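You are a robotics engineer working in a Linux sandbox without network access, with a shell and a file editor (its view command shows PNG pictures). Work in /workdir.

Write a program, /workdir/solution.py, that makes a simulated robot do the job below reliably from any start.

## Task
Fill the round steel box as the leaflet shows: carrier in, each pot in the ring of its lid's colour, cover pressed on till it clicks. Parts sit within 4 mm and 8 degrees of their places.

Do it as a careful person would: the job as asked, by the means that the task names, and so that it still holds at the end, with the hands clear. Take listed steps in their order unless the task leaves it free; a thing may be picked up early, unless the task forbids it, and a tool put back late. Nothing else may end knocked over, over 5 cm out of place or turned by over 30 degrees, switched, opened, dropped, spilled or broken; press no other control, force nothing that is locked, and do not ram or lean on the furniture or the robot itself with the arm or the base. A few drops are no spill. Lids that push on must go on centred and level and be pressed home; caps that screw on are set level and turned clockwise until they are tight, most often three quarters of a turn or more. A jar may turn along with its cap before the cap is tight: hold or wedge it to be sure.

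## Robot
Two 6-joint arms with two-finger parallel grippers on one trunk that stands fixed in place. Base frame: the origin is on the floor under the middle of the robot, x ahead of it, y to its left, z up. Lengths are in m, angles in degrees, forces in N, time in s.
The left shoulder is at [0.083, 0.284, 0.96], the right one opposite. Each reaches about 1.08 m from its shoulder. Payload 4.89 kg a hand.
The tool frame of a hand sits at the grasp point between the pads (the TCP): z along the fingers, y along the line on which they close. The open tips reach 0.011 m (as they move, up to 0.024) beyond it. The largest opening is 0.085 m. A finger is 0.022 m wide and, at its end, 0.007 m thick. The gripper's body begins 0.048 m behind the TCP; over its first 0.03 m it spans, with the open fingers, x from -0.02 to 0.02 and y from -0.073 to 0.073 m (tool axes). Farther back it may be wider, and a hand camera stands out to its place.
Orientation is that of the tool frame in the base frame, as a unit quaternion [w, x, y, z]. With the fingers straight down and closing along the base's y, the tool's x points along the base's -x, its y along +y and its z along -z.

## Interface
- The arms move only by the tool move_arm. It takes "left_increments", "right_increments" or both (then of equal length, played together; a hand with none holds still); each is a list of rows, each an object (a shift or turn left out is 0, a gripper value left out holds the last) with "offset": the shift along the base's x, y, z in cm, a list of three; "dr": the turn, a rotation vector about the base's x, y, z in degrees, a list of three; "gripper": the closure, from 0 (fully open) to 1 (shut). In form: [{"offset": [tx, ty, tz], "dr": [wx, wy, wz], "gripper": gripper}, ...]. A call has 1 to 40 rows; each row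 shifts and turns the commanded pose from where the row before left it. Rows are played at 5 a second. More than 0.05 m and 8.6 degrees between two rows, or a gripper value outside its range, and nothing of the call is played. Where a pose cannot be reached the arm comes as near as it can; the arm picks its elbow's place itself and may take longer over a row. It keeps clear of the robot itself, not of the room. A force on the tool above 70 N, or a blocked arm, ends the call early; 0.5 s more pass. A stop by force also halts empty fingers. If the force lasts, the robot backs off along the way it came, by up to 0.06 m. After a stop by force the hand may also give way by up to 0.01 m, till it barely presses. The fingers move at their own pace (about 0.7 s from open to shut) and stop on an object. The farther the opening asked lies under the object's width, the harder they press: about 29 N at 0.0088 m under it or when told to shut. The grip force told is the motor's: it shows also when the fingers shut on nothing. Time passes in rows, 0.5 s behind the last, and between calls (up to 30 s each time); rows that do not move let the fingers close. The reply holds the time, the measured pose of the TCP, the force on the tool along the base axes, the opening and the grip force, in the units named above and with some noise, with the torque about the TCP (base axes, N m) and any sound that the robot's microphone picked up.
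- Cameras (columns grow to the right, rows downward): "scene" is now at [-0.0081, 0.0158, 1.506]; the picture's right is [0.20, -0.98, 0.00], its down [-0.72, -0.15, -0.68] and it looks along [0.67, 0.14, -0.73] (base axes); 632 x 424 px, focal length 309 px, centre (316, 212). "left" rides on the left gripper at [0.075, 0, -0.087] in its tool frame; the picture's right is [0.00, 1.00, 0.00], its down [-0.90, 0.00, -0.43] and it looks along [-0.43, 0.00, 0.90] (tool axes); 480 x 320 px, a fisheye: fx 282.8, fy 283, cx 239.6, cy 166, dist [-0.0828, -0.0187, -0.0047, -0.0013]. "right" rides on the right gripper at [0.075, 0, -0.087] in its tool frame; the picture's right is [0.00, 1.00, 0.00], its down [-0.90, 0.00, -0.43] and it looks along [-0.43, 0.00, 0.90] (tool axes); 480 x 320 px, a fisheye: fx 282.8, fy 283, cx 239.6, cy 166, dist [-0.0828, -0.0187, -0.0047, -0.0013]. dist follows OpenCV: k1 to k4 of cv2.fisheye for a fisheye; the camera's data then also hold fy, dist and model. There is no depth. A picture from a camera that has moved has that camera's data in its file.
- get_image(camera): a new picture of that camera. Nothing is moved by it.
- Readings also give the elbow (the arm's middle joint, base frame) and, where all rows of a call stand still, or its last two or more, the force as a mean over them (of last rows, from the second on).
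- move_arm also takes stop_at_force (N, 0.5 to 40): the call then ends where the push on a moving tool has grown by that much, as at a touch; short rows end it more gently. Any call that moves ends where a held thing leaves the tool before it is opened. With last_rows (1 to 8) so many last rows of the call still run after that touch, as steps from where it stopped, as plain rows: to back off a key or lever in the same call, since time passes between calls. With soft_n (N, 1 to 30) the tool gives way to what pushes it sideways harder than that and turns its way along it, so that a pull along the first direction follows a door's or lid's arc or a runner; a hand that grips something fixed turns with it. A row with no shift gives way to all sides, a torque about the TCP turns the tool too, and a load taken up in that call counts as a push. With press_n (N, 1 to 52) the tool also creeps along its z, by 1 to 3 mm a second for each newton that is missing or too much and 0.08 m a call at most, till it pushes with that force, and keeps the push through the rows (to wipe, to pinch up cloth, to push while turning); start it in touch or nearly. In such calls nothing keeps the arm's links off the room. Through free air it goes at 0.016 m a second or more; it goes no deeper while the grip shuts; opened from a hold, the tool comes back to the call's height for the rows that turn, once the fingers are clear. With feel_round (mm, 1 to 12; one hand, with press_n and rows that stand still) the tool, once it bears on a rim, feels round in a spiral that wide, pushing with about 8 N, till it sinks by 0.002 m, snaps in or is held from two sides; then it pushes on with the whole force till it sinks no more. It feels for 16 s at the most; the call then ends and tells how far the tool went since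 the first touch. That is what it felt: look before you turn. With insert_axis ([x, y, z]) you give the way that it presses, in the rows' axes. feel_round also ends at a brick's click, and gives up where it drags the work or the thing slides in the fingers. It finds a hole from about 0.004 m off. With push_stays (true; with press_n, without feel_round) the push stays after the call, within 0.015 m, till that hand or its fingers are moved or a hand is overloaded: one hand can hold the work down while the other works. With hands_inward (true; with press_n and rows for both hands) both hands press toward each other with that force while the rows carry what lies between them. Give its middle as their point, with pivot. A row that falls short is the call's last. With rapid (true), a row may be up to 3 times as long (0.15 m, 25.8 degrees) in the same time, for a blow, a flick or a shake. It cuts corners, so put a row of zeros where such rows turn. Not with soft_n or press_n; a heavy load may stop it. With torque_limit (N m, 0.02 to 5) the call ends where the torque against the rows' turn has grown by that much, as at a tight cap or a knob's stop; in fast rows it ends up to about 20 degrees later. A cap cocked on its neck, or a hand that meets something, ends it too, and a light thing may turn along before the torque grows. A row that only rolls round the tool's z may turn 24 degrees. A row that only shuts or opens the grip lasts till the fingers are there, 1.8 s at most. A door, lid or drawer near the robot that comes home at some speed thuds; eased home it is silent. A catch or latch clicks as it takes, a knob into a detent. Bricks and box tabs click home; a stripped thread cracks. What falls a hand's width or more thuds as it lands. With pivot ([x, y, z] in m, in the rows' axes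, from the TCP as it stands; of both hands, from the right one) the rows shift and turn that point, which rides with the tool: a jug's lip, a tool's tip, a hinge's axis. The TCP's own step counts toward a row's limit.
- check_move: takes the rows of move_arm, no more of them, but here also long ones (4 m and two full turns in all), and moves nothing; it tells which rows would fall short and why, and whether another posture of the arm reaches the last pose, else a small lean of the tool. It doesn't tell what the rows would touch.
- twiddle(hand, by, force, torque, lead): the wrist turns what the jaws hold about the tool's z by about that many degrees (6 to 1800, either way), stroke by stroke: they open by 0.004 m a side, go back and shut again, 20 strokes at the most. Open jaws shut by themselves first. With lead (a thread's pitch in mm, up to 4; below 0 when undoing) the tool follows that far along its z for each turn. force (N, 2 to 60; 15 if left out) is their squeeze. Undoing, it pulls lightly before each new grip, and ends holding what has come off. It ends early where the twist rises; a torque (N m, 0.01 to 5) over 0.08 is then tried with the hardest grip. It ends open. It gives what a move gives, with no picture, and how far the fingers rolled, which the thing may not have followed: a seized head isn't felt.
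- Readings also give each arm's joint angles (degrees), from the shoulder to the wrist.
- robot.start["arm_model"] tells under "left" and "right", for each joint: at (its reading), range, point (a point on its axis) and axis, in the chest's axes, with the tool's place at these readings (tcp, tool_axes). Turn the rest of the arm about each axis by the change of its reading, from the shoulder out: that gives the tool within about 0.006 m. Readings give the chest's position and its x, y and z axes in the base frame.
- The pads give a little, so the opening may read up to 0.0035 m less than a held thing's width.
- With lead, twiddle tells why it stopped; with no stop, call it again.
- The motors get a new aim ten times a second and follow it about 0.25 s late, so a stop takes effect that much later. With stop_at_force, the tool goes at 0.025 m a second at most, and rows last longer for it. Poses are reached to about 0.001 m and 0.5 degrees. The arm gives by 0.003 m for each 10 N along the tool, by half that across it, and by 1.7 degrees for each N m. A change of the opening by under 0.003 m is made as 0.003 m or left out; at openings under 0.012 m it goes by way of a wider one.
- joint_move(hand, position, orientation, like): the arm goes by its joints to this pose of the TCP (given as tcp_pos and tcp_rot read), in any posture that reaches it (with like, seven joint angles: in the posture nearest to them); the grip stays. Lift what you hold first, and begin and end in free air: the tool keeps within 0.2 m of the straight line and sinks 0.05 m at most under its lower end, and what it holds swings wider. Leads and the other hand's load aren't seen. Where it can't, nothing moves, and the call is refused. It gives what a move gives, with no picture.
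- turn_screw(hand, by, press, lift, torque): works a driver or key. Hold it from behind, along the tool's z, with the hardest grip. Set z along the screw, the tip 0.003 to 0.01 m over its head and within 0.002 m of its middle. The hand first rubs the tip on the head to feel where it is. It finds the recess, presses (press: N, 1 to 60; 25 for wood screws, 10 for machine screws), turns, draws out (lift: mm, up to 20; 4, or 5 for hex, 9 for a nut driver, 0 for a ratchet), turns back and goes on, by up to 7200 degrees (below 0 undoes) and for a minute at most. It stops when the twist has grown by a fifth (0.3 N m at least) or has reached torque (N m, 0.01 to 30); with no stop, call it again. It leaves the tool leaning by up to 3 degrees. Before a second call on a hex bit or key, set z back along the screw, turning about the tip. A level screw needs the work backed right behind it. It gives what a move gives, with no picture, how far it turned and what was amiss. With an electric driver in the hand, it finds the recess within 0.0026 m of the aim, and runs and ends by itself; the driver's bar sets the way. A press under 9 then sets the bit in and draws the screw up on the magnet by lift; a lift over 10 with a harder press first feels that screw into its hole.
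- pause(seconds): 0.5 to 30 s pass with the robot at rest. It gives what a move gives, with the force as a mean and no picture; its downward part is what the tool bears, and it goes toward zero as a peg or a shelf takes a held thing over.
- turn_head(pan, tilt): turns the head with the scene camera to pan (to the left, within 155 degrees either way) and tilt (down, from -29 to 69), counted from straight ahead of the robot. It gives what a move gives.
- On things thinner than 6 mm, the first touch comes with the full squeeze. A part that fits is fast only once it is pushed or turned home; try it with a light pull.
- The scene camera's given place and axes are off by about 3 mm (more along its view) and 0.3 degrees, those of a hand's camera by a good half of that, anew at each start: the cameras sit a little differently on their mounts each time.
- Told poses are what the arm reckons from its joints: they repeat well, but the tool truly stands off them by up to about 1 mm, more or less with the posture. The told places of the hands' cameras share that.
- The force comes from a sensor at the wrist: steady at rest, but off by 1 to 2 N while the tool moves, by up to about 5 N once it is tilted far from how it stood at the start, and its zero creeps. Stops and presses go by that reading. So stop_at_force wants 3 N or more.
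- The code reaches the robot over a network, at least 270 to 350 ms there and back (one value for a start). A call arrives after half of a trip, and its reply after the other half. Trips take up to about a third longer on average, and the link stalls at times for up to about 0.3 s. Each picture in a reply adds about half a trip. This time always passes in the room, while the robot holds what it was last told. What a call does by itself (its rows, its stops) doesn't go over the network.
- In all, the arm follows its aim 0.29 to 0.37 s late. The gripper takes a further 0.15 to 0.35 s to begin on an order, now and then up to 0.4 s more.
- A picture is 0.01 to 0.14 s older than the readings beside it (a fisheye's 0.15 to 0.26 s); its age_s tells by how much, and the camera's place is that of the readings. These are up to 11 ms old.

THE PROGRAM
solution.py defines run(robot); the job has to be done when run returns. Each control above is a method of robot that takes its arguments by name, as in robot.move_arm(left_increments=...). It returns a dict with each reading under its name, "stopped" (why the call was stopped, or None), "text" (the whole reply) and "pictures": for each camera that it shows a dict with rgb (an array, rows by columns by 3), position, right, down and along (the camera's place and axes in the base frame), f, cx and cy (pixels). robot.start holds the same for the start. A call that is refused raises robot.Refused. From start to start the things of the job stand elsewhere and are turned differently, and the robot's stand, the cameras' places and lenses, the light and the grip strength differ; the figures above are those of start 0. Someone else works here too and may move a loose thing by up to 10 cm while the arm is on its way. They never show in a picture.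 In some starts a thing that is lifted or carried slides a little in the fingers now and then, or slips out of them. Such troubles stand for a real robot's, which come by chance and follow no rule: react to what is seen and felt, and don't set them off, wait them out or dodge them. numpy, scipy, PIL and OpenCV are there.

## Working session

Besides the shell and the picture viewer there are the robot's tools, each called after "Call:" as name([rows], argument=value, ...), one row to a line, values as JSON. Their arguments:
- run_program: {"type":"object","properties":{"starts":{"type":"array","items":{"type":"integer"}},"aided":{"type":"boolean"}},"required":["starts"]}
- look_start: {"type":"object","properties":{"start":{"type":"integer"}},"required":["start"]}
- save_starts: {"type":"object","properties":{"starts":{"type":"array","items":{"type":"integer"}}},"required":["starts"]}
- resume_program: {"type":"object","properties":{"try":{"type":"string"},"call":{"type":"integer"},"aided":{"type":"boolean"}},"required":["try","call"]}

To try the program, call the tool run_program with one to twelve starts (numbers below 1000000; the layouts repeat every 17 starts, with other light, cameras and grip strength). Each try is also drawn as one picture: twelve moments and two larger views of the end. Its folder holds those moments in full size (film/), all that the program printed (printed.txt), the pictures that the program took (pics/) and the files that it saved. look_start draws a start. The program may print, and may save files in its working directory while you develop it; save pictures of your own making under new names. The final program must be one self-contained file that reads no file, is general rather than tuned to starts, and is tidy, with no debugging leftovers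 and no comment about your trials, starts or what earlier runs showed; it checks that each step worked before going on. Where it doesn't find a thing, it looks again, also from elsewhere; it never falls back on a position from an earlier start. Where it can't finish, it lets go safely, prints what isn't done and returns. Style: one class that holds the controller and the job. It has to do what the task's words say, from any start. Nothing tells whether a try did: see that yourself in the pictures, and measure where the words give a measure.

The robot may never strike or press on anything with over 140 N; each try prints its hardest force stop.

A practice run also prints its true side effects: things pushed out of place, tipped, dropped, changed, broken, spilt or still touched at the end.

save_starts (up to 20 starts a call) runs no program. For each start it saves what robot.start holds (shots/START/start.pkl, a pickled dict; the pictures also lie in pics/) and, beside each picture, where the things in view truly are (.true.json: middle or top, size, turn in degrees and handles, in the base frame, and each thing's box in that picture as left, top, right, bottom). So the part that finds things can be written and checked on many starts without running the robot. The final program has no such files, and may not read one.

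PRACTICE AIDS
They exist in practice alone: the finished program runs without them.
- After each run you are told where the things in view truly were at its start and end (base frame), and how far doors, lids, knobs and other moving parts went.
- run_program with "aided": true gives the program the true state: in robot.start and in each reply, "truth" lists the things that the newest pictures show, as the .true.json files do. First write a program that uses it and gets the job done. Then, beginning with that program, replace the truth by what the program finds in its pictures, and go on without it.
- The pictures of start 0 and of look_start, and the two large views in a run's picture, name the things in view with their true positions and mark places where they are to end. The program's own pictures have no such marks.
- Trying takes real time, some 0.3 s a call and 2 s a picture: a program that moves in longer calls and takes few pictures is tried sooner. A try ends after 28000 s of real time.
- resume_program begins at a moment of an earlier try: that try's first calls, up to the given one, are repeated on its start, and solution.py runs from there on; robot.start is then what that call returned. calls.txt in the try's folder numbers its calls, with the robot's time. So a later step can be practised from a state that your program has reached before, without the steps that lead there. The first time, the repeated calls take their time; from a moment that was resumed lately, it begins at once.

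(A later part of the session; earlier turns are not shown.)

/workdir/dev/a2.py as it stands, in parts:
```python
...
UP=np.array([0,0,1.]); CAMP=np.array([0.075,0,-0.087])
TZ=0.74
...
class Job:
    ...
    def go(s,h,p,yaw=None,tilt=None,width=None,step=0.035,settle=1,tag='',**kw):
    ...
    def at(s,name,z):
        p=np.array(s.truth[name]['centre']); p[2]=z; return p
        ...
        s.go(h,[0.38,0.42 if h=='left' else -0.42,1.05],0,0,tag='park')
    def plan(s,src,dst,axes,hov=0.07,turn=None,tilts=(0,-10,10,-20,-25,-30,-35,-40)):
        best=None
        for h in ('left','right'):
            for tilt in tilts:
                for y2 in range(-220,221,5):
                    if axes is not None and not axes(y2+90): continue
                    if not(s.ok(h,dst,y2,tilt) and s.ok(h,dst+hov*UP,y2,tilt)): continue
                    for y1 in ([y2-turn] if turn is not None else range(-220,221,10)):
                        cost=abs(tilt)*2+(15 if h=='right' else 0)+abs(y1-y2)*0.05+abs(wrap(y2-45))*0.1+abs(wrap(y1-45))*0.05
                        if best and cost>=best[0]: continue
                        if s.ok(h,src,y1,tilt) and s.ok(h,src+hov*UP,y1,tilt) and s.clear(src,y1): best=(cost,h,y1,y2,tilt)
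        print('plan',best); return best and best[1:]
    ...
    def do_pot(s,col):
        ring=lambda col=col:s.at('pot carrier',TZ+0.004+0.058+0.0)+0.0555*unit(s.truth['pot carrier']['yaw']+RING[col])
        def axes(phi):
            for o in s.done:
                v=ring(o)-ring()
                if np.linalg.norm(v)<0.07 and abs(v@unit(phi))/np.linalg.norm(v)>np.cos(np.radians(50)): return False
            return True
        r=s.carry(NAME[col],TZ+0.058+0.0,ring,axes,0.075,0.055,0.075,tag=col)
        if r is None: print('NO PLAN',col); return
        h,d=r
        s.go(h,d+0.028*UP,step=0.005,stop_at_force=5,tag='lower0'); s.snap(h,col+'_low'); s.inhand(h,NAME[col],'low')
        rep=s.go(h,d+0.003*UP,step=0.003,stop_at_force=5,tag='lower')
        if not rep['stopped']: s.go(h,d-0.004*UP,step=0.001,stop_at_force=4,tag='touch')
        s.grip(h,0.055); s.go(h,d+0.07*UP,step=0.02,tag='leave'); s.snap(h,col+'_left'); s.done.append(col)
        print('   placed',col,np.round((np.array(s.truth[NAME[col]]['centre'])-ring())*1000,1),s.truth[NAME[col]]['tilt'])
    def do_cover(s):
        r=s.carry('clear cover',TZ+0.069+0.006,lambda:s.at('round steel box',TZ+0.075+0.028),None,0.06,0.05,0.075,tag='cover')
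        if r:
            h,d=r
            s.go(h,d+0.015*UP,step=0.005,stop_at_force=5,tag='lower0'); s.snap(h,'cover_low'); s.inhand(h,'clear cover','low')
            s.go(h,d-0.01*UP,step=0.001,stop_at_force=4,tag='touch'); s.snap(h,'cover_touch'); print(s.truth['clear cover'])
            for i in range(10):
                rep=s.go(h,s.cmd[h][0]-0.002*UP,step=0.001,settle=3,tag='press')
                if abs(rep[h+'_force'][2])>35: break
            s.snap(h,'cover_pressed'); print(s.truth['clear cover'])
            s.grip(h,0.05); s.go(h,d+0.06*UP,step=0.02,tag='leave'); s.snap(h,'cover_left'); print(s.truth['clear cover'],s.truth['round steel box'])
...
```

Call:
run_program(starts=[1,2,3,4,5,6], aided=true)

```text
start 1: the program ran to its end; ended at 290 s after 169 calls; force stops 0; side effects: none; picture: runs/006_start1/film.png
truly, at the start (base frame, m): round steel box middle [0.681, 0.165, 0.757], turned -45.0 degrees; pot carrier middle [0.527, 0.313, 0.772], turned -24.0 degrees; almond pot middle [0.558, -0.025, 0.769], turned -76.0 degrees; cashew pot middle [0.374, 0.237, 0.769], turned 8.0 degrees; pistachio pot middle [0.637, 0.009, 0.769], turned -140.0 degrees; turmeric pot middle [0.453, 0.096, 0.769], turned -103.0 degrees; cardamom pot middle [0.672, -0.08, 0.769], turned 6.0 degrees; saffron pot middle [0.327, 0.163, 0.769], turned -9.0 degrees; clear cover middle [0.823, -0.006, 0.774], turned -45.0 degrees; leaflet middle [0.833, 0.344, 0.873], turned -44.0 degrees; red gift box left front ear middle [0.904, -0.333, 0.741], turned to -0.0 degrees (shut 90.0, open 0.0); red gift box left inner wall middle [0.906, -0.209, 0.741], turned to 0.0 degrees (shut 90.0, open 0.0); red gift box left wall top middle [0.932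, -0.235, 0.741], turned to 0.0 degrees (shut 90.0, open 0.0); red gift box left outer wall middle [0.958, -0.261, 0.741], turned to -0.0 degrees (shut 90.0, open 0.0); red gift box front wall middle [0.981, -0.412, 0.741], turned to 0.0 degrees (shut 90.0, open 0.0)
truly, at the end (base frame, m): round steel box middle [0.681, 0.165, 0.757], turned -45.0 degrees; pot carrier middle [0.682, 0.165, 0.776], turned -45.0 degrees; almond pot middle [0.735, 0.151, 0.773], turned -51.0 degrees; cashew pot middle [0.72, 0.205, 0.773], turned 11.0 degrees; pistachio pot middle [0.668, 0.22, 0.773], turned -134.0 degrees; turmeric pot middle [0.629, 0.179, 0.773], turned -83.0 degrees; cardamom pot middle [0.643, 0.126, 0.773], turned 9.0 degrees; saffron pot middle [0.697, 0.111, 0.773], turned -3.0 degrees; clear cover middle [0.681, 0.165, 0.802], turned -40.0 degrees
truly, parts that move: red gift box left front ear turns from 90 (shut) to 0 (open) degrees: -0 at the start, -0 to -0 on the way, -0 at the end; red gift box left inner wall turns from 90 (shut) to 0 (open) degrees: 0 at the start, 0 to 0 on the way, 0 at the end; red gift box left wall top turns from 90 (shut) to 0 (open) degrees: 0 at the start, 0 to 0 on the way, 0 at the end; red gift box left outer wall turns from 90 (shut) to 0 (open) degrees: -0 at the start, -0 to -0 on the way, -0 at the end; red gift box front wall turns from 90 (shut) to 0 (open) degrees: 0 at the start, 0 to 0 on the way, 0 at the end; red gift box left back ear turns from 90 (shut) to 0 (open) degrees: 0 at the start, 0 to 0 on the way, 0 at the end; red gift box left lid wing turns from 90 (shut) to 0 (open) degrees: 0 at the start, 0 to 0 on the way, 0 at the end
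row 19 (right hand): the force on the tool changed by as mu 
{'name': 'clear cover', 'centre': [0.681, 0.165, 0.804], 'size': [0.188, 0.188, 0.069], 'yaw': -40.0, 'tilt': 0, 'foot_top_z': [0.769, 0.838]}
 257.6 press      right [0.6813 0.1656 0.842 ] 45 0 err [0.  0.1 1.9] F [-0.4, -0.9, 3.8] T [0.06, 0.05, 0.0] w 0.0276 23.7  
 259.6 press      right [0.6813 0.1656 0.8408] 45 0 err [0.2 0.1 3.1] F [-0.7, -0.8, 5.4] T [0.01, 0.06, 0.0] w 0.0276 23.4  
 261.6 press      right [0.6815 0.1657 0.8419] 45 0 err [0.1 0.  1.9] F [-1.1, -1.5, 9.2] T [0.01, 0.09, 0.01] w 0.0276 24.6  
 263.6 press      right [0.6815 0.1657 0.8407] 45 0 err [-0.  -0.3  2.4] F [-2.6, -3.5, 11.7] T [0.04, 0.19, -0.01] w 0.0276 23.6  ['heard: snap']
 265.6 press      right [0.6815 0.1656 0.8396] 45 0 err [-0.  -0.2  3.5] F [-2.6, -2.4, 14.5] T [-0.06, 0.1, -0.03] w 0.0276 23.8  
 267.5 press      right [0.6815 0.1654 0.8411] 45 0 err [0.  0.1 2. ] F [-3.7, -3.1, 18.4] T [0.05, 0.12, -0.05] w 0.0276 23.6  
 269.5 press      right [0.6815 0.1654 0.8399] 45 0 err [0.  0.2 3.1] F [-4.6, -3.9, 22.1] T [0.01, 0.1, -0.04] w 0.0276 23.7  
 271.5 press      right [0.6815 0.1656 0.841 ] 45 0 err [0.  0.1 1.5] F [-5.3, -4.3, 24.8] T [-0.02, 0.08, -0.05] w 0.0276 23.9  
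 273.5 press      right [0.6815 0.1656 0.8396] 45 0 err [0.4 0.4 0.5] F [-4.7, -3.2, 24.9] T [-0.11, 0.09, -0.04] w 0.0276 24.7  
 275.6 press      right [0.6817 0.1658 0.8378] 45 0 err [0.2 0.3 2. ] F [-3.1, -3.2, 27.4] T [-0.11, 0.11, -0.02] w 0.0276 24.3  
{'name': 'clear cover', 'centre': [0.681, 0.165, 0.802], 'size': [0.188, 0.188, 0.069], 'yaw': -40.0, 'tilt': 0, 'foot_top_z': [0.768, 0.837]}
 278.8 grip 0.05 0.0496 0.1 F [0.2, 0.2, -0.2] None
 280.8 leave      right [0.6812 0.1658 0.9034] 45 0 err [ -0.4   0.3 -14.5] F [-0.2, -0.6, -0.7] T [0.09, -0.02, -0.01] w 0.0496 0.1  
{'name': 'clear cover', 'centre': [0.681, 0.165, 0.802], 'size': [0.188, 0.188, 0.069], 'yaw': -40.0, 'tilt': 0, 'foot_top_z': [0.768, 0.837]} {'name': 'round steel box', 'centre': [0.681, 0.165, 0.757], 'size': [0.188, 0.188, 0.034], 'yaw': -45.0, 'tilt': 0, 'foot_top_z': [0.74, 0.774]}
 282.6 park       left [0.38 0.42 1.05] 0 0 err [ 0.1 -0.3 -0.7] F [0.7, 0.1, -0.3] T [-0.02, 0.08, 0.0] w 0.0555 0.1  
 284.1 up         right [0.6808 0.1661 0.92  ] 45 0 err [ 0.1 -0.2 -0.1] F [0.3, -0.1, -0.4] T [0.01, 0.04, 0.0] w 0.0496 0.1  
 289.4 park       right [ 0.38 -0.42  1.05] 0 0 err [ 0.4  0.4 -0.1] F [0.3, -0.5, -0.4] T [0.08, 0.04, 0.0] w 0.0496 0.0

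start 2: the program ran to its end; ended at 282 s after 171 calls; force stops 0; side effects: none; picture: runs/006_start2/film.png
truly, at the start (base frame, m): round steel box middle [0.681, 0.165, 0.757], turned -45.0 degrees; pot carrier middle [0.534, 0.312, 0.772], turned -25.0 degrees; almond pot middle [0.625, 0.016, 0.769], turned 150.0 degrees; cashew pot middle [0.383, 0.171, 0.769], turned 83.0 degrees; pistachio pot middle [0.748, -0.116, 0.769], turned -63.0 degrees; turmeric pot middle [0.439, 0.106, 0.769], turned -65.0 degrees; cardamom pot middle [0.786, -0.185, 0.769], turned 20.0 degrees; saffron pot middle [0.553, 0.074, 0.769], turned -158.0 degrees; clear cover middle [0.834, 0.012, 0.774], turned -45.0 degrees; leaflet middle [0.854, 0.314, 0.873], turned -46.0 degrees
truly, at the end (base frame, m): round steel box middle [0.681, 0.165, 0.757], turned -45.0 degrees; pot carrier middle [0.682, 0.165, 0.776], turned -45.0 degrees; almond pot middle [0.735, 0.151, 0.773], turned 170.0 degrees; cashew pot middle [0.722, 0.204, 0.773], turned 83.0 degrees; pistachio pot middle [0.667, 0.218, 0.773], turned -78.0 degrees; turmeric pot middle [0.628, 0.179, 0.773], turned -47.0 degrees; cardamom pot middle [0.643, 0.126, 0.773], turned 20.0 degrees; saffron pot middle [0.695, 0.111, 0.773], turned -159.0 degrees; clear cover middle [0.681, 0.165, 0.802], turned -40.0 degrees
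truly, parts that move: red gift box left inner wall turns from 90 (shut) to 0 (open) degrees: 0 at the start, 0 to 0 on the way, 0 at the end; red gift box left wall top turns from 90 (shut) to 0 (open) degrees: 0 at the start, 0 to 0 on the way, 0 at the end; red gift box left outer wall turns from 90 (shut) to 0 (open) degrees: -0 at the start, -0 to -0 on the way, -0 at the end; red gift box left front ear turns from 90 (shut) to 0 (open) degrees: -0 at the start, -0 to -0 on the way, -0 at the end; red gift box left back ear turns from 90 (shut) to 0 (open) degrees: 0 at the start, 0 to 0 on the way, 0 at the end; red gift box left lid wing turns from 90 (shut) to 0 (open) degrees: 0 at the start, 0 to 0 on the way, 0 at the end; red gift box front wall turns from 90 (shut) to 0 (open) degrees: 0 at the start, 0 to 0 on the way, 0 at the end
pped in row 18 (left hand): the force on the tool changed by as muc 
{'name': 'clear cover', 'centre': [0.681, 0.164, 0.804], 'size': [0.188, 0.188, 0.069], 'yaw': -40.0, 'tilt': 0, 'foot_top_z': [0.769, 0.838]}
 253.3 press      left [0.6815 0.1647 0.8421] 45 0 err [ 0.1 -0.1  1.9] F [-1.4, 0.2, 4.8] T [0.0, -0.08, 0.0] w 0.0275 29.4  
 255.2 press      left [0.6815 0.1647 0.8409] 45 0 err [0.2 0.  3. ] F [-2.1, 0.8, 6.9] T [-0.03, -0.08, -0.01] w 0.0275 29.2  
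 257.1 press      left [0.6817 0.1647 0.8419] 45 0 err [ 0.1 -0.2  1.6] F [-2.5, 0.6, 10.4] T [-0.05, -0.01, 0.0] w 0.0275 28.7  
 259.1 press      left [0.6817 0.1646 0.8405] 45 0 err [-0.6  0.4  2.2] F [-4.0, 1.9, 13.8] T [-0.14, -0.09, 0.0] w 0.0275 28.7  ['heard: snap']
 261.0 press      left [0.6815 0.1648 0.8394] 45 0 err [-0.3  0.1  3.3] F [-5.2, 2.4, 18.3] T [-0.14, -0.08, -0.02] w 0.0275 28.7  
 262.9 press      left [0.6812 0.1649 0.8407] 45 0 err [0.  0.  1.9] F [-6.3, 2.3, 22.8] T [-0.06, -0.04, 0.0] w 0.0275 28.9  
 264.8 press      left [0.6812 0.1649 0.8395] 45 0 err [ 0.1 -0.1  3.1] F [-7.2, 2.6, 27.0] T [-0.04, 0.03, 0.0] w 0.0275 28.5  
 266.7 press      left [0.6813 0.1648 0.8406] 45 0 err [0.2 0.3 0.4] F [-6.8, 2.2, 27.5] T [0.12, 0.02, -0.05] w 0.0275 28.8  
 268.6 press      left [0.6814 0.1649 0.8388] 45 0 err [0.4 0.1 0.4] F [-4.1, 2.8, 28.8] T [0.04, 0.03, -0.08] w 0.0275 28.8  
 270.5 press      left [0.6815 0.165  0.8369] 45 0 err [0.3 0.  2.3] F [-5.3, 3.0, 32.9] T [0.03, 0.07, -0.05] w 0.0275 29.0  
{'name': 'clear cover', 'centre': [0.681, 0.165, 0.802], 'size': [0.188, 0.188, 0.069], 'yaw': -40.0, 'tilt': 0, 'foot_top_z': [0.768, 0.837]}
 273.3 grip 0.05 0.0505 0.0 F [-0.6, -0.2, 0.7] None
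 275.2 leave      left [0.6809 0.1648 0.9035] 45 0 err [ -1.   -0.4 -14.1] F [-0.2, -0.5, 0.3] T [0.08, -0.04, 0.0] w 0.0508 0.1  
{'name': 'clear cover', 'centre': [0.681, 0.165, 0.802], 'size': [0.188, 0.188, 0.069], 'yaw': -40.0, 'tilt': 0, 'foot_top_z': [0.768, 0.837]} {'name': 'round steel box', 'centre': [0.681, 0.165, 0.757], 'size': [0.188, 0.188, 0.034], 'yaw': -45.0, 'tilt': 0, 'foot_top_z': [0.74, 0.774]}
 276.9 up         left [0.6799 0.1644 0.92  ] 45 0 err [0.2 0.  0.5] F [-0.3, -0.2, -0.5] T [0.02, -0.05, -0.01] w 0.0508 0.0  
 280.4 park       left [0.38 0.42 1.05] 0 0 err [ 0.1  0.2 -0.7] F [0.6, -0.4, -0.1] T [0.05, 0.06, 0.0] w 0.0508 0.0  
 281.8 park       right [ 0.38 -0.42  1.05] 0 0 err [-1.   1.1 -0.3] F [0.1, -0.1, -0.7] T [0.03, 0.0, -0.02] w 0.0557 0.1

start 3: the program ran to its end; ended at 291 s after 169 calls; force stops 0; side effects: none; picture: runs/006_start3/film.png
truly, at the start (base frame, m): round steel box middle [0.836, 0.215, 0.757], turned -50.0 degrees; pot carrier middle [0.678, 0.381, 0.772], turned -24.0 degrees; almond pot middle [0.745, -0.007, 0.769], turned -57.0 degrees; cashew pot middle [0.503, 0.26, 0.769], turned 96.0 degrees; pistachio pot middle [0.839, -0.057, 0.769], turned 47.0 degrees; turmeric pot middle [0.603, 0.202, 0.769], turned 91.0 degrees; cardamom pot middle [0.882, -0.111, 0.769], turned -51.0 degrees; saffron pot middle [0.677, 0.139, 0.769], turned -102.0 degrees; clear cover middle [0.978, 0.009, 0.774], turned -45.0 degrees; leaflet middle [0.991, 0.405, 0.873], turned -45.0 degrees
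truly, at the end (base frame, m): round steel box middle [0.836, 0.215, 0.757], turned -50.0 degrees; pot carrier middle [0.837, 0.215, 0.776], turned -45.0 degrees; almond pot middle [0.891, 0.201, 0.773], turned -37.0 degrees; cashew pot middle [0.878, 0.254, 0.773], turned 96.0 degrees; pistachio pot middle [0.824, 0.269, 0.773], turned 13.0 degrees; turmeric pot middle [0.784, 0.229, 0.773], turned 111.0 degrees; cardamom pot middle [0.799, 0.177, 0.773], turned -161.0 degrees; saffron pot middle [0.852, 0.161, 0.773], turned -97.0 degrees; clear cover middle [0.836, 0.215, 0.802], turned -130.0 degrees
truly, parts that move: red gift box left inner wall turns from 90 (shut) to 0 (open) degrees: 0 at the start, 0 to 0 on the way, 0 at the end; red gift box left wall top turns from 90 (shut) to 0 (open) degrees: 0 at the start, 0 to 0 on the way, 0 at the end; red gift box left front ear turns from 90 (shut) to 0 (open) degrees: -0 at the start, -0 to -0 on the way, -0 at the end; red gift box left outer wall turns from 90 (shut) to 0 (open) degrees: -0 at the start, -0 to -0 on the way, -0 at the end; red gift box left back ear turns from 90 (shut) to 0 (open) degrees: 0 at the start, 0 to 0 on the way, 0 at the end; red gift box front wall turns from 90 (shut) to 0 (open) degrees: 0 at the start, 0 to 0 on the way, 0 at the end; red gift box left lid wing turns from 90 (shut) to 0 (open) degrees: 0 at the start, 0 to 0 on the way, 0 at the end
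eft hand): the force on the tool changed by as muc 
{'name': 'clear cover', 'centre': [0.836, 0.215, 0.804], 'size': [0.188, 0.188, 0.069], 'yaw': -130.0, 'tilt': 0, 'foot_top_z': [0.769, 0.838]}
 259.7 press      left [0.8402 0.2189 0.842 ] 45 -30 err [0.1 0.1 1.9] F [-2.3, 0.3, 2.9] T [-0.15, -0.15, 0.12] w 0.0275 39.9  
 261.7 press      left [0.8402 0.2189 0.8408] 45 -30 err [0.3 0.2 3. ] F [-2.6, 0.5, 5.0] T [-0.18, -0.11, 0.12] w 0.0275 39.7  
 263.7 press      left [0.8405 0.2191 0.8418] 45 -30 err [0.2 0.1 1.9] F [-3.3, 0.1, 9.1] T [-0.14, -0.06, 0.12] w 0.0275 39.9  
 265.7 press      left [0.8406 0.2191 0.8406] 45 -30 err [-0.5  0.5  2.1] F [-2.3, 0.8, 12.1] T [-0.13, -0.06, 0.11] w 0.0275 40.0  ['heard: snap']
 267.8 press      left [0.8404 0.2193 0.8394] 45 -30 err [-0.3  0.3  3.3] F [-6.7, 2.4, 15.8] T [-0.13, -0.1, 0.13] w 0.0275 39.8  
 269.8 press      left [0.8401 0.2196 0.8407] 45 -30 err [0.1 0.  1.9] F [-7.5, 2.6, 20.2] T [-0.16, -0.03, 0.11] w 0.0275 40.0  
 271.8 press      left [0.8401 0.2196 0.8395] 45 -30 err [ 0.2 -0.1  3.1] F [-8.3, 2.2, 24.3] T [-0.12, 0.02, 0.12] w 0.0275 39.6  
 273.8 press      left [0.8403 0.2195 0.8406] 45 -30 err [0. 0. 2.] F [-8.0, 0.1, 29.2] T [-0.1, 0.13, 0.05] w 0.0275 39.6  
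 275.9 press      left [0.8403 0.2195 0.8394] 45 -30 err [0.1 0.1 3.2] F [-5.0, 0.0, 32.0] T [-0.13, 0.14, 0.1] w 0.0275 39.9  
 277.9 press      left [0.8404 0.2196 0.8406] 45 -30 err [0. 0. 2.] F [-6.3, 0.1, 36.1] T [-0.24, 0.14, 0.14] w 0.0275 39.9  
{'name': 'clear cover', 'centre': [0.836, 0.215, 0.802], 'size': [0.188, 0.188, 0.069], 'yaw': -130.0, 'tilt': 0, 'foot_top_z': [0.768, 0.837]}
 280.9 grip 0.05 0.0504 0.0 F [-1.8, 0.0, -1.4] None
 282.9 leave      left [0.8403 0.2189 0.9029] 45 -30 err [ -0.3  -0.5 -17.7] F [-1.8, 0.3, -2.2] T [-0.1, -0.09, 0.1] w 0.0504 0.1  
{'name': 'clear cover', 'centre': [0.836, 0.215, 0.802], 'size': [0.188, 0.188, 0.069], 'yaw': -130.0, 'tilt': 0, 'foot_top_z': [0.768, 0.837]} {'name': 'round steel box', 'centre': [0.836, 0.215, 0.757], 'size': [0.188, 0.188, 0.034], 'yaw': -50.0, 'tilt': 0, 'foot_top_z': [0.74, 0.774]}
 284.9 up         left [0.84   0.2184 0.92  ] 45 -30 err [ 0.   0.  -0.2] F [-1.7, 0.2, -2.1] T [-0.12, -0.1, 0.1] w 0.0504 0.0  
 289.2 park       left [0.38 0.42 1.05] 0 0 err [-0.8 -0.9  0.6] F [0.2, -0.6, -0.2] T [0.1, 0.04, 0.04] w 0.0504 0.1  
 290.6 park       right [ 0.38 -0.42  1.05] 0 0 err [-0.4 -0.4 -0.6] F [0.6, 0.3, -0.9] T [-0.04, 0.08, -0.01] w 0.0853 0.2

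start 4: the program ran to its end; ended at 271 s after 167 calls; force stops 0; side effects: none; picture: runs/006_start4/film.png
truly, at the start (base frame, m): round steel box middle [0.645, 0.12, 0.757], turned -46.0 degrees; pot carrier middle [0.496, 0.285, 0.772], turned -19.0 degrees; almond pot middle [0.538, -0.053, 0.769], turned -41.0 degrees; cashew pot middle [0.314, 0.174, 0.769], turned -73.0 degrees; pistachio pot middle [0.617, -0.091, 0.769], turned -98.0 degrees; turmeric pot middle [0.428, 0.105, 0.769], turned 179.0 degrees; cardamom pot middle [0.685, -0.164, 0.769], turned 102.0 degrees; saffron pot middle [0.466, 0.001, 0.769], turned 9.0 degrees; clear cover middle [0.795, -0.033, 0.774], turned -41.0 degrees; leaflet middle [0.814, 0.298, 0.873], turned -45.0 degrees; red gift box left inner wall middle [0.871, -0.244, 0.741], turned to 0.0 degrees (shut 90.0, open 0.0); red gift box left wall top middle [0.897, -0.27, 0.741], turned to 0.0 degrees (shut 90.0, open 0.0); red gift box left front ear middle [0.869, -0.368, 0.741], turned to -0.0 degrees (shut 90.0, open 0.0); red gift box left outer wall middle [0.923, -0.297, 0.741], turned to -0.0 degrees (shut 90.0, open 0.0)
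truly, at the end (base frame, m): round steel box middle [0.645, 0.12, 0.757], turned -46.0 degrees; pot carrier middle [0.646, 0.12, 0.776], turned -45.0 degrees; almond pot middle [0.7, 0.106, 0.773], turned -22.0 degrees; cashew pot middle [0.685, 0.158, 0.773], turned -78.0 degrees; pistachio pot middle [0.631, 0.174, 0.773], turned -93.0 degrees; turmeric pot middle [0.592, 0.135, 0.773], turned -161.0 degrees; cardamom pot middle [0.606, 0.081, 0.773], turned 102.0 degrees; saffron pot middle [0.66, 0.067, 0.773], turned 14.0 degrees; clear cover middle [0.645, 0.12, 0.802], turned -35.0 degrees
truly, parts that move: red gift box left inner wall turns from 90 (shut) to 0 (open) degrees: 0 at the start, 0 to 0 on the way, 0 at the end; red gift box left wall top turns from 90 (shut) to 0 (open) degrees: 0 at the start, 0 to 0 on the way, 0 at the end; red gift box left front ear turns from 90 (shut) to 0 (open) degrees: -0 at the start, -0 to -0 on the way, -0 at the end; red gift box left outer wall turns from 90 (shut) to 0 (open) degrees: -0 at the start, -0 to -0 on the way, -0 at the end; red gift box left back ear turns from 90 (shut) to 0 (open) degrees: 0 at the start, 0 to 0 on the way, 0 at the end; red gift box left lid wing turns from 90 (shut) to 0 (open) degrees: 0 at the start, 0 to 0 on the way, 0 at the end
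.0276 20.4 stopped in row 17 (left hand): the force on the tool changed by as muc 
{'name': 'clear cover', 'centre': [0.645, 0.12, 0.804], 'size': [0.188, 0.188, 0.069], 'yaw': -35.0, 'tilt': 0, 'foot_top_z': [0.769, 0.838]}
 241.2 press      left [0.645  0.12   0.8426] 45 0 err [-0.1 -0.1  1.9] F [-0.2, -1.1, 3.4] T [0.2, 0.01, 0.0] w 0.0276 21.0  
 243.1 press      left [0.645  0.12   0.8414] 45 0 err [ 0.  -0.2  3. ] F [-0.7, -0.6, 8.0] T [0.18, 0.06, 0.0] w 0.0276 20.6  
 245.1 press      left [0.645  0.1198 0.8424] 45 0 err [ 0.2 -0.1  1.8] F [-1.6, -0.2, 12.0] T [0.16, 0.1, -0.01] w 0.0276 21.1  
 247.0 press      left [0.6451 0.1198 0.8411] 45 0 err [-0.4 -0.3  2.2] F [-5.6, 0.6, 14.8] T [0.14, 0.13, -0.01] w 0.0276 20.8  ['heard: snap']
 249.0 press      left [0.6449 0.1197 0.84  ] 45 0 err [-0.2 -0.2  3.3] F [-4.0, 1.4, 18.6] T [0.12, 0.16, -0.03] w 0.0276 21.2  
 250.9 press      left [0.6447 0.1195 0.8413] 45 0 err [0.1 0.  1.9] F [-5.1, 1.8, 22.8] T [0.13, 0.18, -0.04] w 0.0276 20.8  
 252.8 press      left [0.6447 0.1195 0.8401] 45 0 err [0.2 0.3 1.3] F [-5.8, 1.9, 23.6] T [0.16, 0.17, -0.04] w 0.0273 20.7  
 254.7 press      left [0.6448 0.1196 0.8386] 45 0 err [0.5 0.2 1.2] F [-6.3, 2.4, 24.1] T [0.14, 0.1, -0.07] w 0.0273 20.6  
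 256.7 press      left [0.645  0.1197 0.8371] 45 0 err [0.4 0.1 2.6] F [-7.4, 2.5, 29.1] T [0.15, 0.19, -0.05] w 0.0273 20.7  
 258.6 press      left [0.6452 0.1197 0.8361] 45 0 err [0.3 0.1 3.5] F [-8.7, 3.2, 33.3] T [0.13, 0.22, -0.03] w 0.0273 21.1  
{'name': 'clear cover', 'centre': [0.645, 0.12, 0.802], 'size': [0.188, 0.188, 0.069], 'yaw': -35.0, 'tilt': 0, 'foot_top_z': [0.768, 0.837]}
 261.8 grip 0.05 0.0508 0.1 F [0.5, -0.4, 0.5] None
 263.7 leave      left [0.6452 0.12   0.9031] 45 0 err [ -0.5   0.1 -14.8] F [0.9, -0.5, -0.5] T [0.09, 0.11, -0.03] w 0.0508 0.0  
{'name': 'clear cover', 'centre': [0.645, 0.12, 0.802], 'size': [0.188, 0.188, 0.069], 'yaw': -35.0, 'tilt': 0, 'foot_top_z': [0.768, 0.837]} {'name': 'round steel box', 'centre': [0.645, 0.12, 0.757], 'size': [0.188, 0.188, 0.034], 'yaw': -46.0, 'tilt': 0, 'foot_top_z': [0.74, 0.774]}
 265.5 up         left [0.6447 0.1201 0.92  ] 45 0 err [-0.3 -0.3  0. ] F [0.8, -0.3, -0.1] T [0.05, 0.1, 0.0] w 0.0508 0.0  
 269.3 park       left [0.38 0.42 1.05] 0 0 err [-0.9  0.2 -0.9] F [1.1, -1.2, 0.4] T [0.19, 0.13, -0.01] w 0.0508 0.1  
 270.6 park       right [ 0.38 -0.42  1.05] 0 0 err [0.3 0.3 0. ] F [0.5, 0.9, 0.5] T [-0.1, 0.06, -0.01] w 0.0851 0.0

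start 5: the program ran to its end; ended at 309 s after 171 calls; force stops 0; side effects: none; picture: runs/006_start5/film.png
truly, at the start (base frame, m): round steel box middle [0.799, 0.2, 0.757], turned -45.0 degrees; pot carrier middle [0.612, 0.341, 0.772], turned -22.0 degrees; almond pot middle [0.849, -0.067, 0.769], turned 47.0 degrees; cashew pot middle [0.465, 0.248, 0.769], turned 72.0 degrees; pistachio pot middle [0.733, 0.036, 0.769], turned -89.0 degrees; turmeric pot middle [0.649, 0.124, 0.769], turned 40.0 degrees; cardamom pot middle [0.875, -0.155, 0.769], turned -30.0 degrees; saffron pot middle [0.752, -0.067, 0.769], turned -126.0 degrees; clear cover middle [0.94, 0.047, 0.774], turned -45.0 degrees
truly, at the end (base frame, m): round steel box middle [0.8, 0.2, 0.757], turned -45.0 degrees; pot carrier middle [0.799, 0.2, 0.776], turned -45.0 degrees; almond pot middle [0.854, 0.186, 0.773], turned 12.0 degrees; cashew pot middle [0.839, 0.24, 0.773], turned 67.0 degrees; pistachio pot middle [0.786, 0.254, 0.773], turned -84.0 degrees; turmeric pot middle [0.746, 0.215, 0.773], turned 55.0 degrees; cardamom pot middle [0.761, 0.161, 0.773], turned -35.0 degrees; saffron pot middle [0.814, 0.146, 0.773], turned -121.0 degrees; clear cover middle [0.8, 0.2, 0.802], turned -139.0 degrees
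truly, parts that move: red gift box left inner wall turns from 90 (shut) to 0 (open) degrees: 0 at the start, 0 to 0 on the way, 0 at the end; red gift box left wall top turns from 90 (shut) to 0 (open) degrees: 0 at the start, 0 to 0 on the way, 0 at the end; red gift box left outer wall turns from 90 (shut) to 0 (open) degrees: -0 at the start, -0 to -0 on the way, -0 at the end; red gift box left front ear turns from 90 (shut) to 0 (open) degrees: -0 at the start, -0 to -0 on the way, -0 at the end; red gift box left back ear turns from 90 (shut) to 0 (open) degrees: 0 at the start, 0 to 0 on the way, 0 at the end; red gift box left lid wing turns from 90 (shut) to 0 (open) degrees: 0 at the start, 0 to 0 on the way, 0 at the end; red gift box front wall turns from 90 (shut) to 0 (open) degrees: 0 at the start, 0 to 0 on the way, 0 at the end
184.0
 276.0 touch      left [0.8036 0.2043 0.8337] 45 -30 err [ 0.   0.2 10.7] F [1.1, 0.3, 0.9] T [-0.11, 0.2, 0.02] w 0.0276 35.7 stopped in row 19 (left hand): the force on the tool changed by as muc 
{'name': 'clear cover', 'centre': [0.799, 0.2, 0.804], 'size': [0.188, 0.188, 0.069], 'yaw': -139.0, 'tilt': 0, 'foot_top_z': [0.769, 0.838]}
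 278.6 press      left [0.8036 0.2045 0.8424] 45 -30 err [0.  0.  1.9] F [0.6, 0.3, 4.8] T [-0.08, 0.23, 0.0] w 0.0276 36.0  
 280.6 press      left [0.8036 0.2045 0.8412] 45 -30 err [0.2 0.  3.1] F [0.1, -0.1, 6.8] T [-0.05, 0.23, -0.01] w 0.0276 36.2  
 282.6 press      left [0.8038 0.2045 0.8423] 45 -30 err [0.3 0.  1.8] F [-0.8, 0.1, 11.4] T [-0.12, 0.25, 0.01] w 0.0276 35.8  
 284.7 press      left [0.8039 0.2045 0.841 ] 45 -30 err [ 0.2 -0.3  2.2] F [-1.7, 0.2, 14.1] T [-0.1, 0.31, -0.02] w 0.0276 36.2  ['heard: snap']
 286.7 press      left [0.804  0.2044 0.8399] 45 -30 err [ 0.1 -0.2  3.3] F [-3.1, 0.0, 18.6] T [-0.06, 0.3, 0.0] w 0.0276 35.4  
 288.8 press      left [0.8041 0.2042 0.8412] 45 -30 err [0.  0.  1.9] F [-2.7, -0.4, 22.2] T [0.06, 0.44, -0.02] w 0.0276 36.3  
 290.8 press      left [0.8041 0.2042 0.84  ] 45 -30 err [0.  0.1 3.1] F [-4.7, 0.1, 26.5] T [-0.06, 0.3, 0.0] w 0.0276 36.1  
 292.8 press      left [0.8041 0.2043 0.8411] 45 -30 err [0.1 0.  2. ] F [-5.6, 0.0, 31.5] T [-0.03, 0.37, -0.04] w 0.0276 35.9  
 294.8 press      left [0.8041 0.2043 0.8399] 45 -30 err [0.2 0.  3.1] F [-7.5, 0.6, 36.1] T [-0.21, 0.33, 0.03] w 0.0276 35.8  
{'name': 'clear cover', 'centre': [0.8, 0.2, 0.802], 'size': [0.188, 0.188, 0.069], 'yaw': -139.0, 'tilt': 0, 'foot_top_z': [0.768, 0.837]}
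 298.4 grip 0.05 0.0508 0.1 F [0.7, 0.5, 0.3] None
 300.5 leave      left [0.8036 0.2043 0.9037] 45 -30 err [ -0.4  -0.1 -16.7] F [0.4, 0.1, 0.0] T [-0.01, 0.08, -0.03] w 0.0508 0.1  
{'name': 'clear cover', 'centre': [0.8, 0.2, 0.802], 'size': [0.188, 0.188, 0.069], 'yaw': -139.0, 'tilt': 0, 'foot_top_z': [0.768, 0.837]} {'name': 'round steel box', 'centre': [0.8, 0.2, 0.757], 'size': [0.188, 0.188, 0.034], 'yaw': -45.0, 'tilt': 0, 'foot_top_z': [0.74, 0.774]}
 302.5 up         left [0.8032 0.2042 0.92  ] 45 -30 err [ 0.2  0.2 -0.3] F [0.7, 0.2, -0.1] T [-0.04, 0.12, 0.0] w 0.0508 0.0  
 306.9 park       left [0.38 0.42 1.05] 0 0 err [0.2 0.5 0.3] F [0.7, 0.1, -0.1] T [0.0, 0.09, -0.01] w 0.0508 0.2  
 308.3 park       right [ 0.38 -0.42  1.05] 0 0 err [-0.1  0.2  0.3] F [0.5, -0.9, 0.1] T [0.13, 0.1, -0.02] w 0.0552 0.0

start 6: the program ran to its end; ended at 321 s after 179 calls; force stops 0; side effects: none; picture: runs/006_start6/film.png
truly, at the start (base frame, m): round steel box middle [0.696, 0.101, 0.757], turned -49.0 degrees; pot carrier middle [0.512, 0.235, 0.772], turned -25.0 degrees; almond pot middle [0.583, -0.076, 0.769], turned 29.0 degrees; cashew pot middle [0.388, 0.121, 0.769], turned -111.0 degrees; pistachio pot middle [0.704, -0.152, 0.769], turned -38.0 degrees; turmeric pot middle [0.448, 0.057, 0.769], turned -165.0 degrees; cardamom pot middle [0.74, -0.249, 0.769], turned -165.0 degrees; saffron pot middle [0.531, -0.022, 0.769], turned -46.0 degrees; clear cover middle [0.82, -0.074, 0.774], turned -45.0 degrees; leaflet middle [0.85, 0.263, 0.873], turned -45.0 degrees; red gift box left inner wall middle [0.906, -0.279, 0.741], turned to 0.0 degrees (shut 90.0, open 0.0); red gift box left wall top middle [0.932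, -0.305, 0.741], turned to 0.0 degrees (shut 90.0, open 0.0); red gift box left front ear middle [0.904, -0.403, 0.741], turned to -0.0 degrees (shut 90.0, open 0.0); red gift box left outer wall middle [0.959, -0.332, 0.741], turned to -0.0 degrees (shut 90.0, open 0.0); red gift box left back ear middle [1.03, -0.277, 0.741], turned to 0.0 degrees (shut 90.0, open 0.0)
truly, at the end (base frame, m): round steel box middle [0.697, 0.101, 0.757], turned -49.0 degrees; pot carrier middle [0.696, 0.102, 0.776], turned -45.0 degrees; almond pot middle [0.751, 0.086, 0.773], turned 21.0 degrees; cashew pot middle [0.735, 0.14, 0.773], turned -111.0 degrees; pistachio pot middle [0.683, 0.154, 0.773], turned -34.0 degrees; turmeric pot middle [0.644, 0.116, 0.773], turned -140.0 degrees; cardamom pot middle [0.658, 0.063, 0.773], turned -165.0 degrees; saffron pot middle [0.711, 0.048, 0.773], turned -41.0 degrees; clear cover middle [0.697, 0.101, 0.802], turned -40.0 degrees
truly, parts that move: red gift box left inner wall turns from 90 (shut) to 0 (open) degrees: 0 at the start, 0 to 0 on the way, 0 at the end; red gift box left wall top turns from 90 (shut) to 0 (open) degrees: 0 at the start, 0 to 0 on the way, 0 at the end; red gift box left front ear turns from 90 (shut) to 0 (open) degrees: -0 at the start, -0 to -0 on the way, -0 at the end; red gift box left outer wall turns from 90 (shut) to 0 (open) degrees: -0 at the start, -0 to -0 on the way, -0 at the end; red gift box left back ear turns from 90 (shut) to 0 (open) degrees: 0 at the start, 0 to 0 on the way, 0 at the end; red gift box left lid wing turns from 90 (shut) to 0 (open) degrees: 0 at the start, 0 to 0 on the way, 0 at the end; red gift box front wall turns from 90 (shut) to 0 (open) degrees: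 0 at the start, 0 to 0 on the way, 0 at the end
hand): the force on the tool changed by as mu 
{'name': 'clear cover', 'centre': [0.696, 0.101, 0.804], 'size': [0.188, 0.188, 0.069], 'yaw': -40.0, 'tilt': 0, 'foot_top_z': [0.769, 0.838]}
 288.6 press      right [0.6966 0.1017 0.8421] 45 0 err [0.  0.  1.9] F [0.5, -0.1, 4.2] T [-0.05, 0.19, 0.0] w 0.0275 30.6  
 290.6 press      right [0.6966 0.1017 0.8409] 45 0 err [0.1 0.  3.1] F [0.1, -0.2, 6.2] T [-0.06, 0.19, -0.02] w 0.0275 30.7  
 292.6 press      right [0.6967 0.1017 0.842 ] 45 0 err [ 0.  -0.4  0.8] F [0.1, -1.4, 8.0] T [-0.24, -0.05, -0.01] w 0.0275 31.0  ['heard: snap']
 294.7 press      right [0.6967 0.1015 0.8403] 45 0 err [ 0.  -0.2  2.5] F [-1.8, -1.9, 12.0] T [-0.2, 0.04, -0.01] w 0.0275 30.6  
 296.8 press      right [0.6967 0.1014 0.8393] 45 0 err [ 0.1 -0.1  3.5] F [-2.7, -2.5, 15.5] T [-0.18, 0.07, -0.01] w 0.0275 30.6  
 298.8 press      right [0.6968 0.1013 0.8408] 45 0 err [0.  0.1 2. ] F [-3.4, -3.2, 19.1] T [-0.16, 0.12, -0.02] w 0.0275 31.0  
 300.8 press      right [0.6968 0.1013 0.8396] 45 0 err [0.1 0.1 3.2] F [-4.1, -3.8, 23.0] T [-0.17, 0.19, -0.02] w 0.0275 30.9  
 302.9 press      right [0.6969 0.1014 0.8408] 45 0 err [0.  0.1 1.8] F [-4.8, -4.1, 26.5] T [-0.05, 0.27, -0.09] w 0.0275 30.9  
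 305.0 press      right [0.6969 0.1014 0.8395] 45 0 err [0.3 0.5 2.2] F [-4.8, -3.6, 28.8] T [-0.1, 0.23, -0.08] w 0.0275 31.1  
 307.0 press      right [0.697  0.1016 0.8384] 45 0 err [0.5 0.3 1.5] F [-2.3, -3.3, 29.1] T [-0.09, 0.17, -0.07] w 0.0275 30.4  
{'name': 'clear cover', 'centre': [0.697, 0.101, 0.802], 'size': [0.188, 0.188, 0.069], 'yaw': -40.0, 'tilt': 0, 'foot_top_z': [0.768, 0.837]}
 310.0 grip 0.05 0.0504 0.0 F [0.8, 0.0, 0.7] None
 312.0 leave      right [0.6964 0.101  0.9043] 45 0 err [ -0.2  -0.1 -15.4] F [0.5, 0.6, -0.3] T [-0.08, 0.06, -0.02] w 0.0504 0.1  
{'name': 'clear cover', 'centre': [0.697, 0.101, 0.802], 'size': [0.188, 0.188, 0.069], 'yaw': -40.0, 'tilt': 0, 'foot_top_z': [0.768, 0.837]} {'name': 'round steel box', 'centre': [0.697, 0.101, 0.757], 'size': [0.188, 0.188, 0.034], 'yaw': -49.0, 'tilt': 0, 'foot_top_z': [0.74, 0.774]}
 314.0 park       left [0.38 0.42 1.05] 0 0 err [ 0.7 -0.6  0.2] F [-0.9, -0.2, -0.1] T [0.03, -0.11, -0.01] w 0.0552 0.1  
 315.4 up         right [0.6962 0.1009 0.92  ] 45 0 err [-1.1  0.1  0.5] F [0.7, -0.2, 0.0] T [0.04, 0.11, -0.02] w 0.0504 0.0  
 320.2 park       right [ 0.38 -0.42  1.05] 0 0 err [ 0.6  0.8 -0.4] F [1.0, 0.8, -0.2] T [-0.11, 0.16, -0.03] w 0.0504 0.2
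```

```bash
cd /workdir; for s in 1 2 3 4 5 6; do echo "== $s"; grep -E "MOVED|LOST|ADJUST|NO PLAN|heard" runs/006_start$s/printed.txt | cut -c1-220 | grep -v snap; grep -E "^plan" runs/006_start$s/printed.txt | tr '\n' ' '; echo; python3 - <<EOF
import re,numpy as np
L=open('runs/006_start$s/printed.txt').read().split('\n')
ref=None
for i,l in enumerate(L):
    m=re.match(r'\s+inhand (\w+) \[(.*)\] (\S+) (\S+)',l)
    if m:
        v=np.array(m[2].split(),float)
        if m[1]=='held': ref=v,float(m[3]),float(m[4])
        elif abs(v[2]-ref[0][2])>1.6 or abs(np.hypot(*v[:2])-np.hypot(*ref[0][:2]))>1.6 or float(m[3])>0 or abs((float(m[4])-ref[2]+180)%360-180)>2: print(i,l,ref)
EOF
done; sed -n 1,200p runs/006_start6/printed.txt | grep -B6 -A6 -E "MOVED|LOST" | cut -c1-200
```

```text
== 1
plan (2.1, 'left', 66.0, 45, 0) plan (0.5, 'left', 40, 45, 0) plan (3.75, 'left', 20, 20, 0) plan (3.75, 'left', 50, 70, 0) plan (0.5, 'left', 40, 45, 0) plan (3.75, 'left', 20, 20, 0) plan (3.75, 'left', 50, 70, 0) plan (15.5, 'right', 40, 45, 0) 
46    inhand over [  0.2   0.  -33. ] 1 -9.0 (array([  0.3,  -0.3, -29.6]), 0.0, -12.0)
48    inhand low [  0.1   0.1 -33.7] 1 -9.0 (array([  0.3,  -0.3, -29.6]), 0.0, -12.0)
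63    inhand over [ -0.3   0.  -29.1] 0 -121.0 (array([ -0.1,  -0.1, -28.9]), 0.0, -126.0)
65    inhand low [  0.2  -0.1 -28.4] 0 -121.0 (array([ -0.1,  -0.1, -28.9]), 0.0, -126.0)
112    inhand lifted [  0.9  -0.4 -37.3] 0 -153.0 (array([  0.6,  -0.3, -29.1]), 0.0, -153.0)
114    inhand over [  0.1   0.6 -36.8] 0 -153.0 (array([  0.6,  -0.3, -29.1]), 0.0, -153.0)
116    inhand low [  0.2   0.5 -36.7] 0 -153.0 (array([  0.6,  -0.3, -29.1]), 0.0, -153.0)
== 2
plan (2.0, 'left', 65.0, 45, 0) plan (1.5, 'left', 60, 45, 0) plan (3.75, 'left', 20, 20, 0) plan (3.75, 'left', 50, 70, 0) plan (0.5, 'left', 40, 45, 0) plan (18.75, 'right', 20, 20, 0) plan (3.75, 'left', 50, 70, 0) plan (0.5, 'left', 40, 45, 0) 
12    inhand lifted [  0.4  -0.6 -38. ] 0 -90.0 (array([ -0.3,   0.3, -33.7]), 0.0, -90.0)
14    inhand over [  0.2   0.  -38.3] 0 -90.0 (array([ -0.3,   0.3, -33.7]), 0.0, -90.0)
17    inhand set [  0.1   0.5 -38.1] 0 -90.0 (array([ -0.3,   0.3, -33.7]), 0.0, -90.0)
80    inhand over [  1.4   0.8 -28.8] 0 -204.0 (array([  0.4,   0.4, -29.1]), 0.0, -198.0)
82    inhand low [  1.1   0.3 -28. ] 0 -204.0 (array([  0.4,   0.4, -29.1]), 0.0, -198.0)
116    inhand lifted [ -0.2  -0.2 -41.4] 1 -117.0 (array([ -0.2,  -0.1, -29.3]), 0.0, -115.0)
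118    inhand over [ -0.4   0.  -40.7] 1 -117.0 (array([ -0.2,  -0.1, -29.3]), 0.0, -115.0)
120    inhand low [ -0.2  -0.3 -41.3] 1 -117.0 (array([ -0.2,  -0.1, -29.3]), 0.0, -115.0)
== 3
ADJUST
ADJUST
plan (2.1, 'left', 66.0, 45, 0) plan (23.5, 'left', 80, 45, -10) plan (3.75, 'left', 20, 20, 0) plan (3.75, 'left', 50, 70, 0) plan (0.5, 'left', 40, 45, 0) plan (52.25, 'left', 130, 20, -20) plan (3.75, 'left', 50, 70, 0) plan (68.5, 'left', 130, 45, -30) 
29    inhand over [ -1.6  -1.1 -28.7] 1 -32.0 (array([ -0.5,  -1.7, -28.8]), 0.0, -33.0)
31    inhand low [ -1.2  -0.4 -28.6] 1 -32.0 (array([ -0.5,  -1.7, -28.8]), 0.0, -33.0)
== 4
plan (2.6, 'left', 71.0, 45, 0) plan (0.5, 'left', 40, 45, 0) plan (3.0, 'left', 30, 25, 0) plan (3.75, 'left', 50, 70, 0) plan (0.5, 'left', 40, 45, 0) plan (3.75, 'left', 20, 20, 0) plan (3.75, 'left', 50, 70, 0) plan (0.5, 'left', 40, 45, 0) 
== 5
ADJUST
plan (2.3000000000000003, 'left', 68.0, 45, 0) plan (0.5, 'left', 40, 45, 0) plan (3.0, 'left', 30, 25, 0) plan (26.5, 'left', 100, 65, -10) plan (0.5, 'left', 40, 45, 0) plan (38.0, 'right', 30, 25, 10) plan (3.0, 'left', 50, 65, 0) plan (69.5, 'left', 140, 45, -30) 
== 6
MOVED2
plan (2.0, 'left', 65.0, 45, 0) plan (0.5, 'left', 40, 45, 0) plan (0.5, 'left', 40, 45, 0) plan (3.75, 'left', 20, 20, 0) plan (4.75, 'left', 80, 70, 0) plan (0.5, 'left', 40, 45, 0) plan (18.75, 'right', 20, 20, 0) plan (3.75, 'left', 50, 70, 0) plan (15.5, 'right', 40, 45, 0) 
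124    inhand over [  0.4   0.  -29.2] 0 -210.0 (array([  0.4,  -0.2, -29.2]), 0.0, -215.0)
126    inhand low [  0.6   0.  -29. ] 0 -210.0 (array([  0.4,  -0.2, -29.2]), 0.0, -215.0)
  42.9 grip 0.05 0.0504 0.0 F [-0.3, 0.3, 0.2] None
  44.5 leave      left [0.6966 0.1013 0.8785] 45 0 err [-0.4  0.  -0.3] F [0.7, -0.2, -0.4] T [0.02, 0.08, -0.02] w 0.0504 0.1  
plan (0.5, 'left', 40, 45, 0)
  48.2 hover      left [ 0.704 -0.152  0.868] 40 0 err [-0.2 -1.2 -0.7] F [-0.4, -0.5, -0.6] T [0.07, -0.06, -0.01] w 0.0752 0.1  
  50.4 near       left [ 0.704 -0.152  0.828] 40 0 err [-0.4  0.   0.3] F [-0.8, -0.1, 0.3] T [0.01, -0.1, -0.01] w 0.0752 0.3  
  53.0 down       left [ 0.704 -0.152  0.798] 40 0 err [-0.3  0.  -0.2] F [0.0, -0.6, 0.2] T [0.09, 0.0, 0.01] w 0.0752 0.0  
MOVED2
  55.4            left [ 0.704 -0.152  0.868] 40 0 err [-0.4 -0.4  0.2] F [-0.2, -0.7, -0.3] T [0.1, -0.05, -0.02] w 0.0752 0.1  
plan (0.5, 'left', 40, 45, 0)
  57.4 hover      left [ 0.691 -0.069  0.868] 40 0 err [ 0.  -0.2 -0.1] F [0.1, -0.2, 0.4] T [0.03, 0.03, -0.01] w 0.0752 0.1  
  59.6 near       left [ 0.691 -0.069  0.828] 40 0 err [ 0.2 -0.3  0.1] F [0.0, 0.8, 0.0] T [-0.1, 0.01, -0.01] w 0.0752 0.2  
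  62.2 down       left [ 0.691 -0.069  0.798] 40 0 err [-0.2 -0.2 -0.2] F [-0.7, 0.2, 0.5] T [-0.04, -0.09, 0.0] w 0.0752 0.0  
  65.2 grip 0 0.0468 30.7 F [-0.7, 0.1, 0.4] None
```

```bash
cd /workdir; python3 - <<'EOF'
s=open('dev/a2.py').read()
s=s.replace("TZ=0.74\n","TZ=0.74\nLOG=[]\ndef print(*a): open('log.txt','a').write(' '.join(map(str,a))+'\\n')\n")
s=s.replace("TZ+0.004+0.058+0.0)","TZ+0.004+0.058-0.004)").replace("TZ+0.058+0.0,ring,axes,0.075,0.055,0.075","TZ+0.058-0.004,ring,axes,0.075,0.055,0.082")
s=s.replace("TZ+0.069+0.006,lambda:s.at('round steel box',TZ+0.075+0.028)","TZ+0.069+0.0055,lambda:s.at('round steel box',TZ+0.0745+0.028)")
s=s.replace("""            for i in range(10):
                rep=s.go(h,s.cmd[h][0]-0.002*UP,step=0.001,settle=3,tag='press')
                if abs(rep[h+'_force'][2])>35: break
""","""            rep=s.go(h,s.cmd[h][0]-0.012*UP,step=0.001,stop_at_force=20,settle=0,tag='press')
""")
s=s.replace("tilts=(0,-10,10,-20,-25,-30,-35,-40)","tilts=(0,-10,10,-20,-25,-30,-35,-40,-45)")
open('dev/a3.py','w').write(s)
EOF
cp dev/a3.py solution.py; cat > dev/ev.py <<'EOF'
import re,numpy as np,sys
for d in sys.argv[1:]:
    print('==',d)
    L=open(d+'/log.txt').read().split('\n')
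    ref=None
    print(' '.join(l[l.index("'"):-1].replace("'","").replace(' ','') for l in L if l.startswith('plan (')))
    for i,l in enumerate(L):
        if re.search('MOVED|LOST|NO PLAN|left the tool|reach|thud',l): print(i,l[:200])
        m=re.match(r'\s+inhand (\w+) \[(.*)\] (\S+) (\S+)',l)
        if m:
            v=np.array(m[2].split(),float)
            if m[1]=='held': ref=v,float(m[3]),float(m[4])
            elif abs(v[2]-ref[0][2])>1.6 or abs(np.hypot(*v[:2])-np.hypot(*ref[0][:2]))>1.6 or abs(float(m[3])-ref[1])>1.5: print(i,l,ref[0]); ref=v,float(m[3]),float(m[4])
    print('snap' if any('snap' in l for l in L) else 'NO SNAP')
EOF
```

```text
(no output)
```

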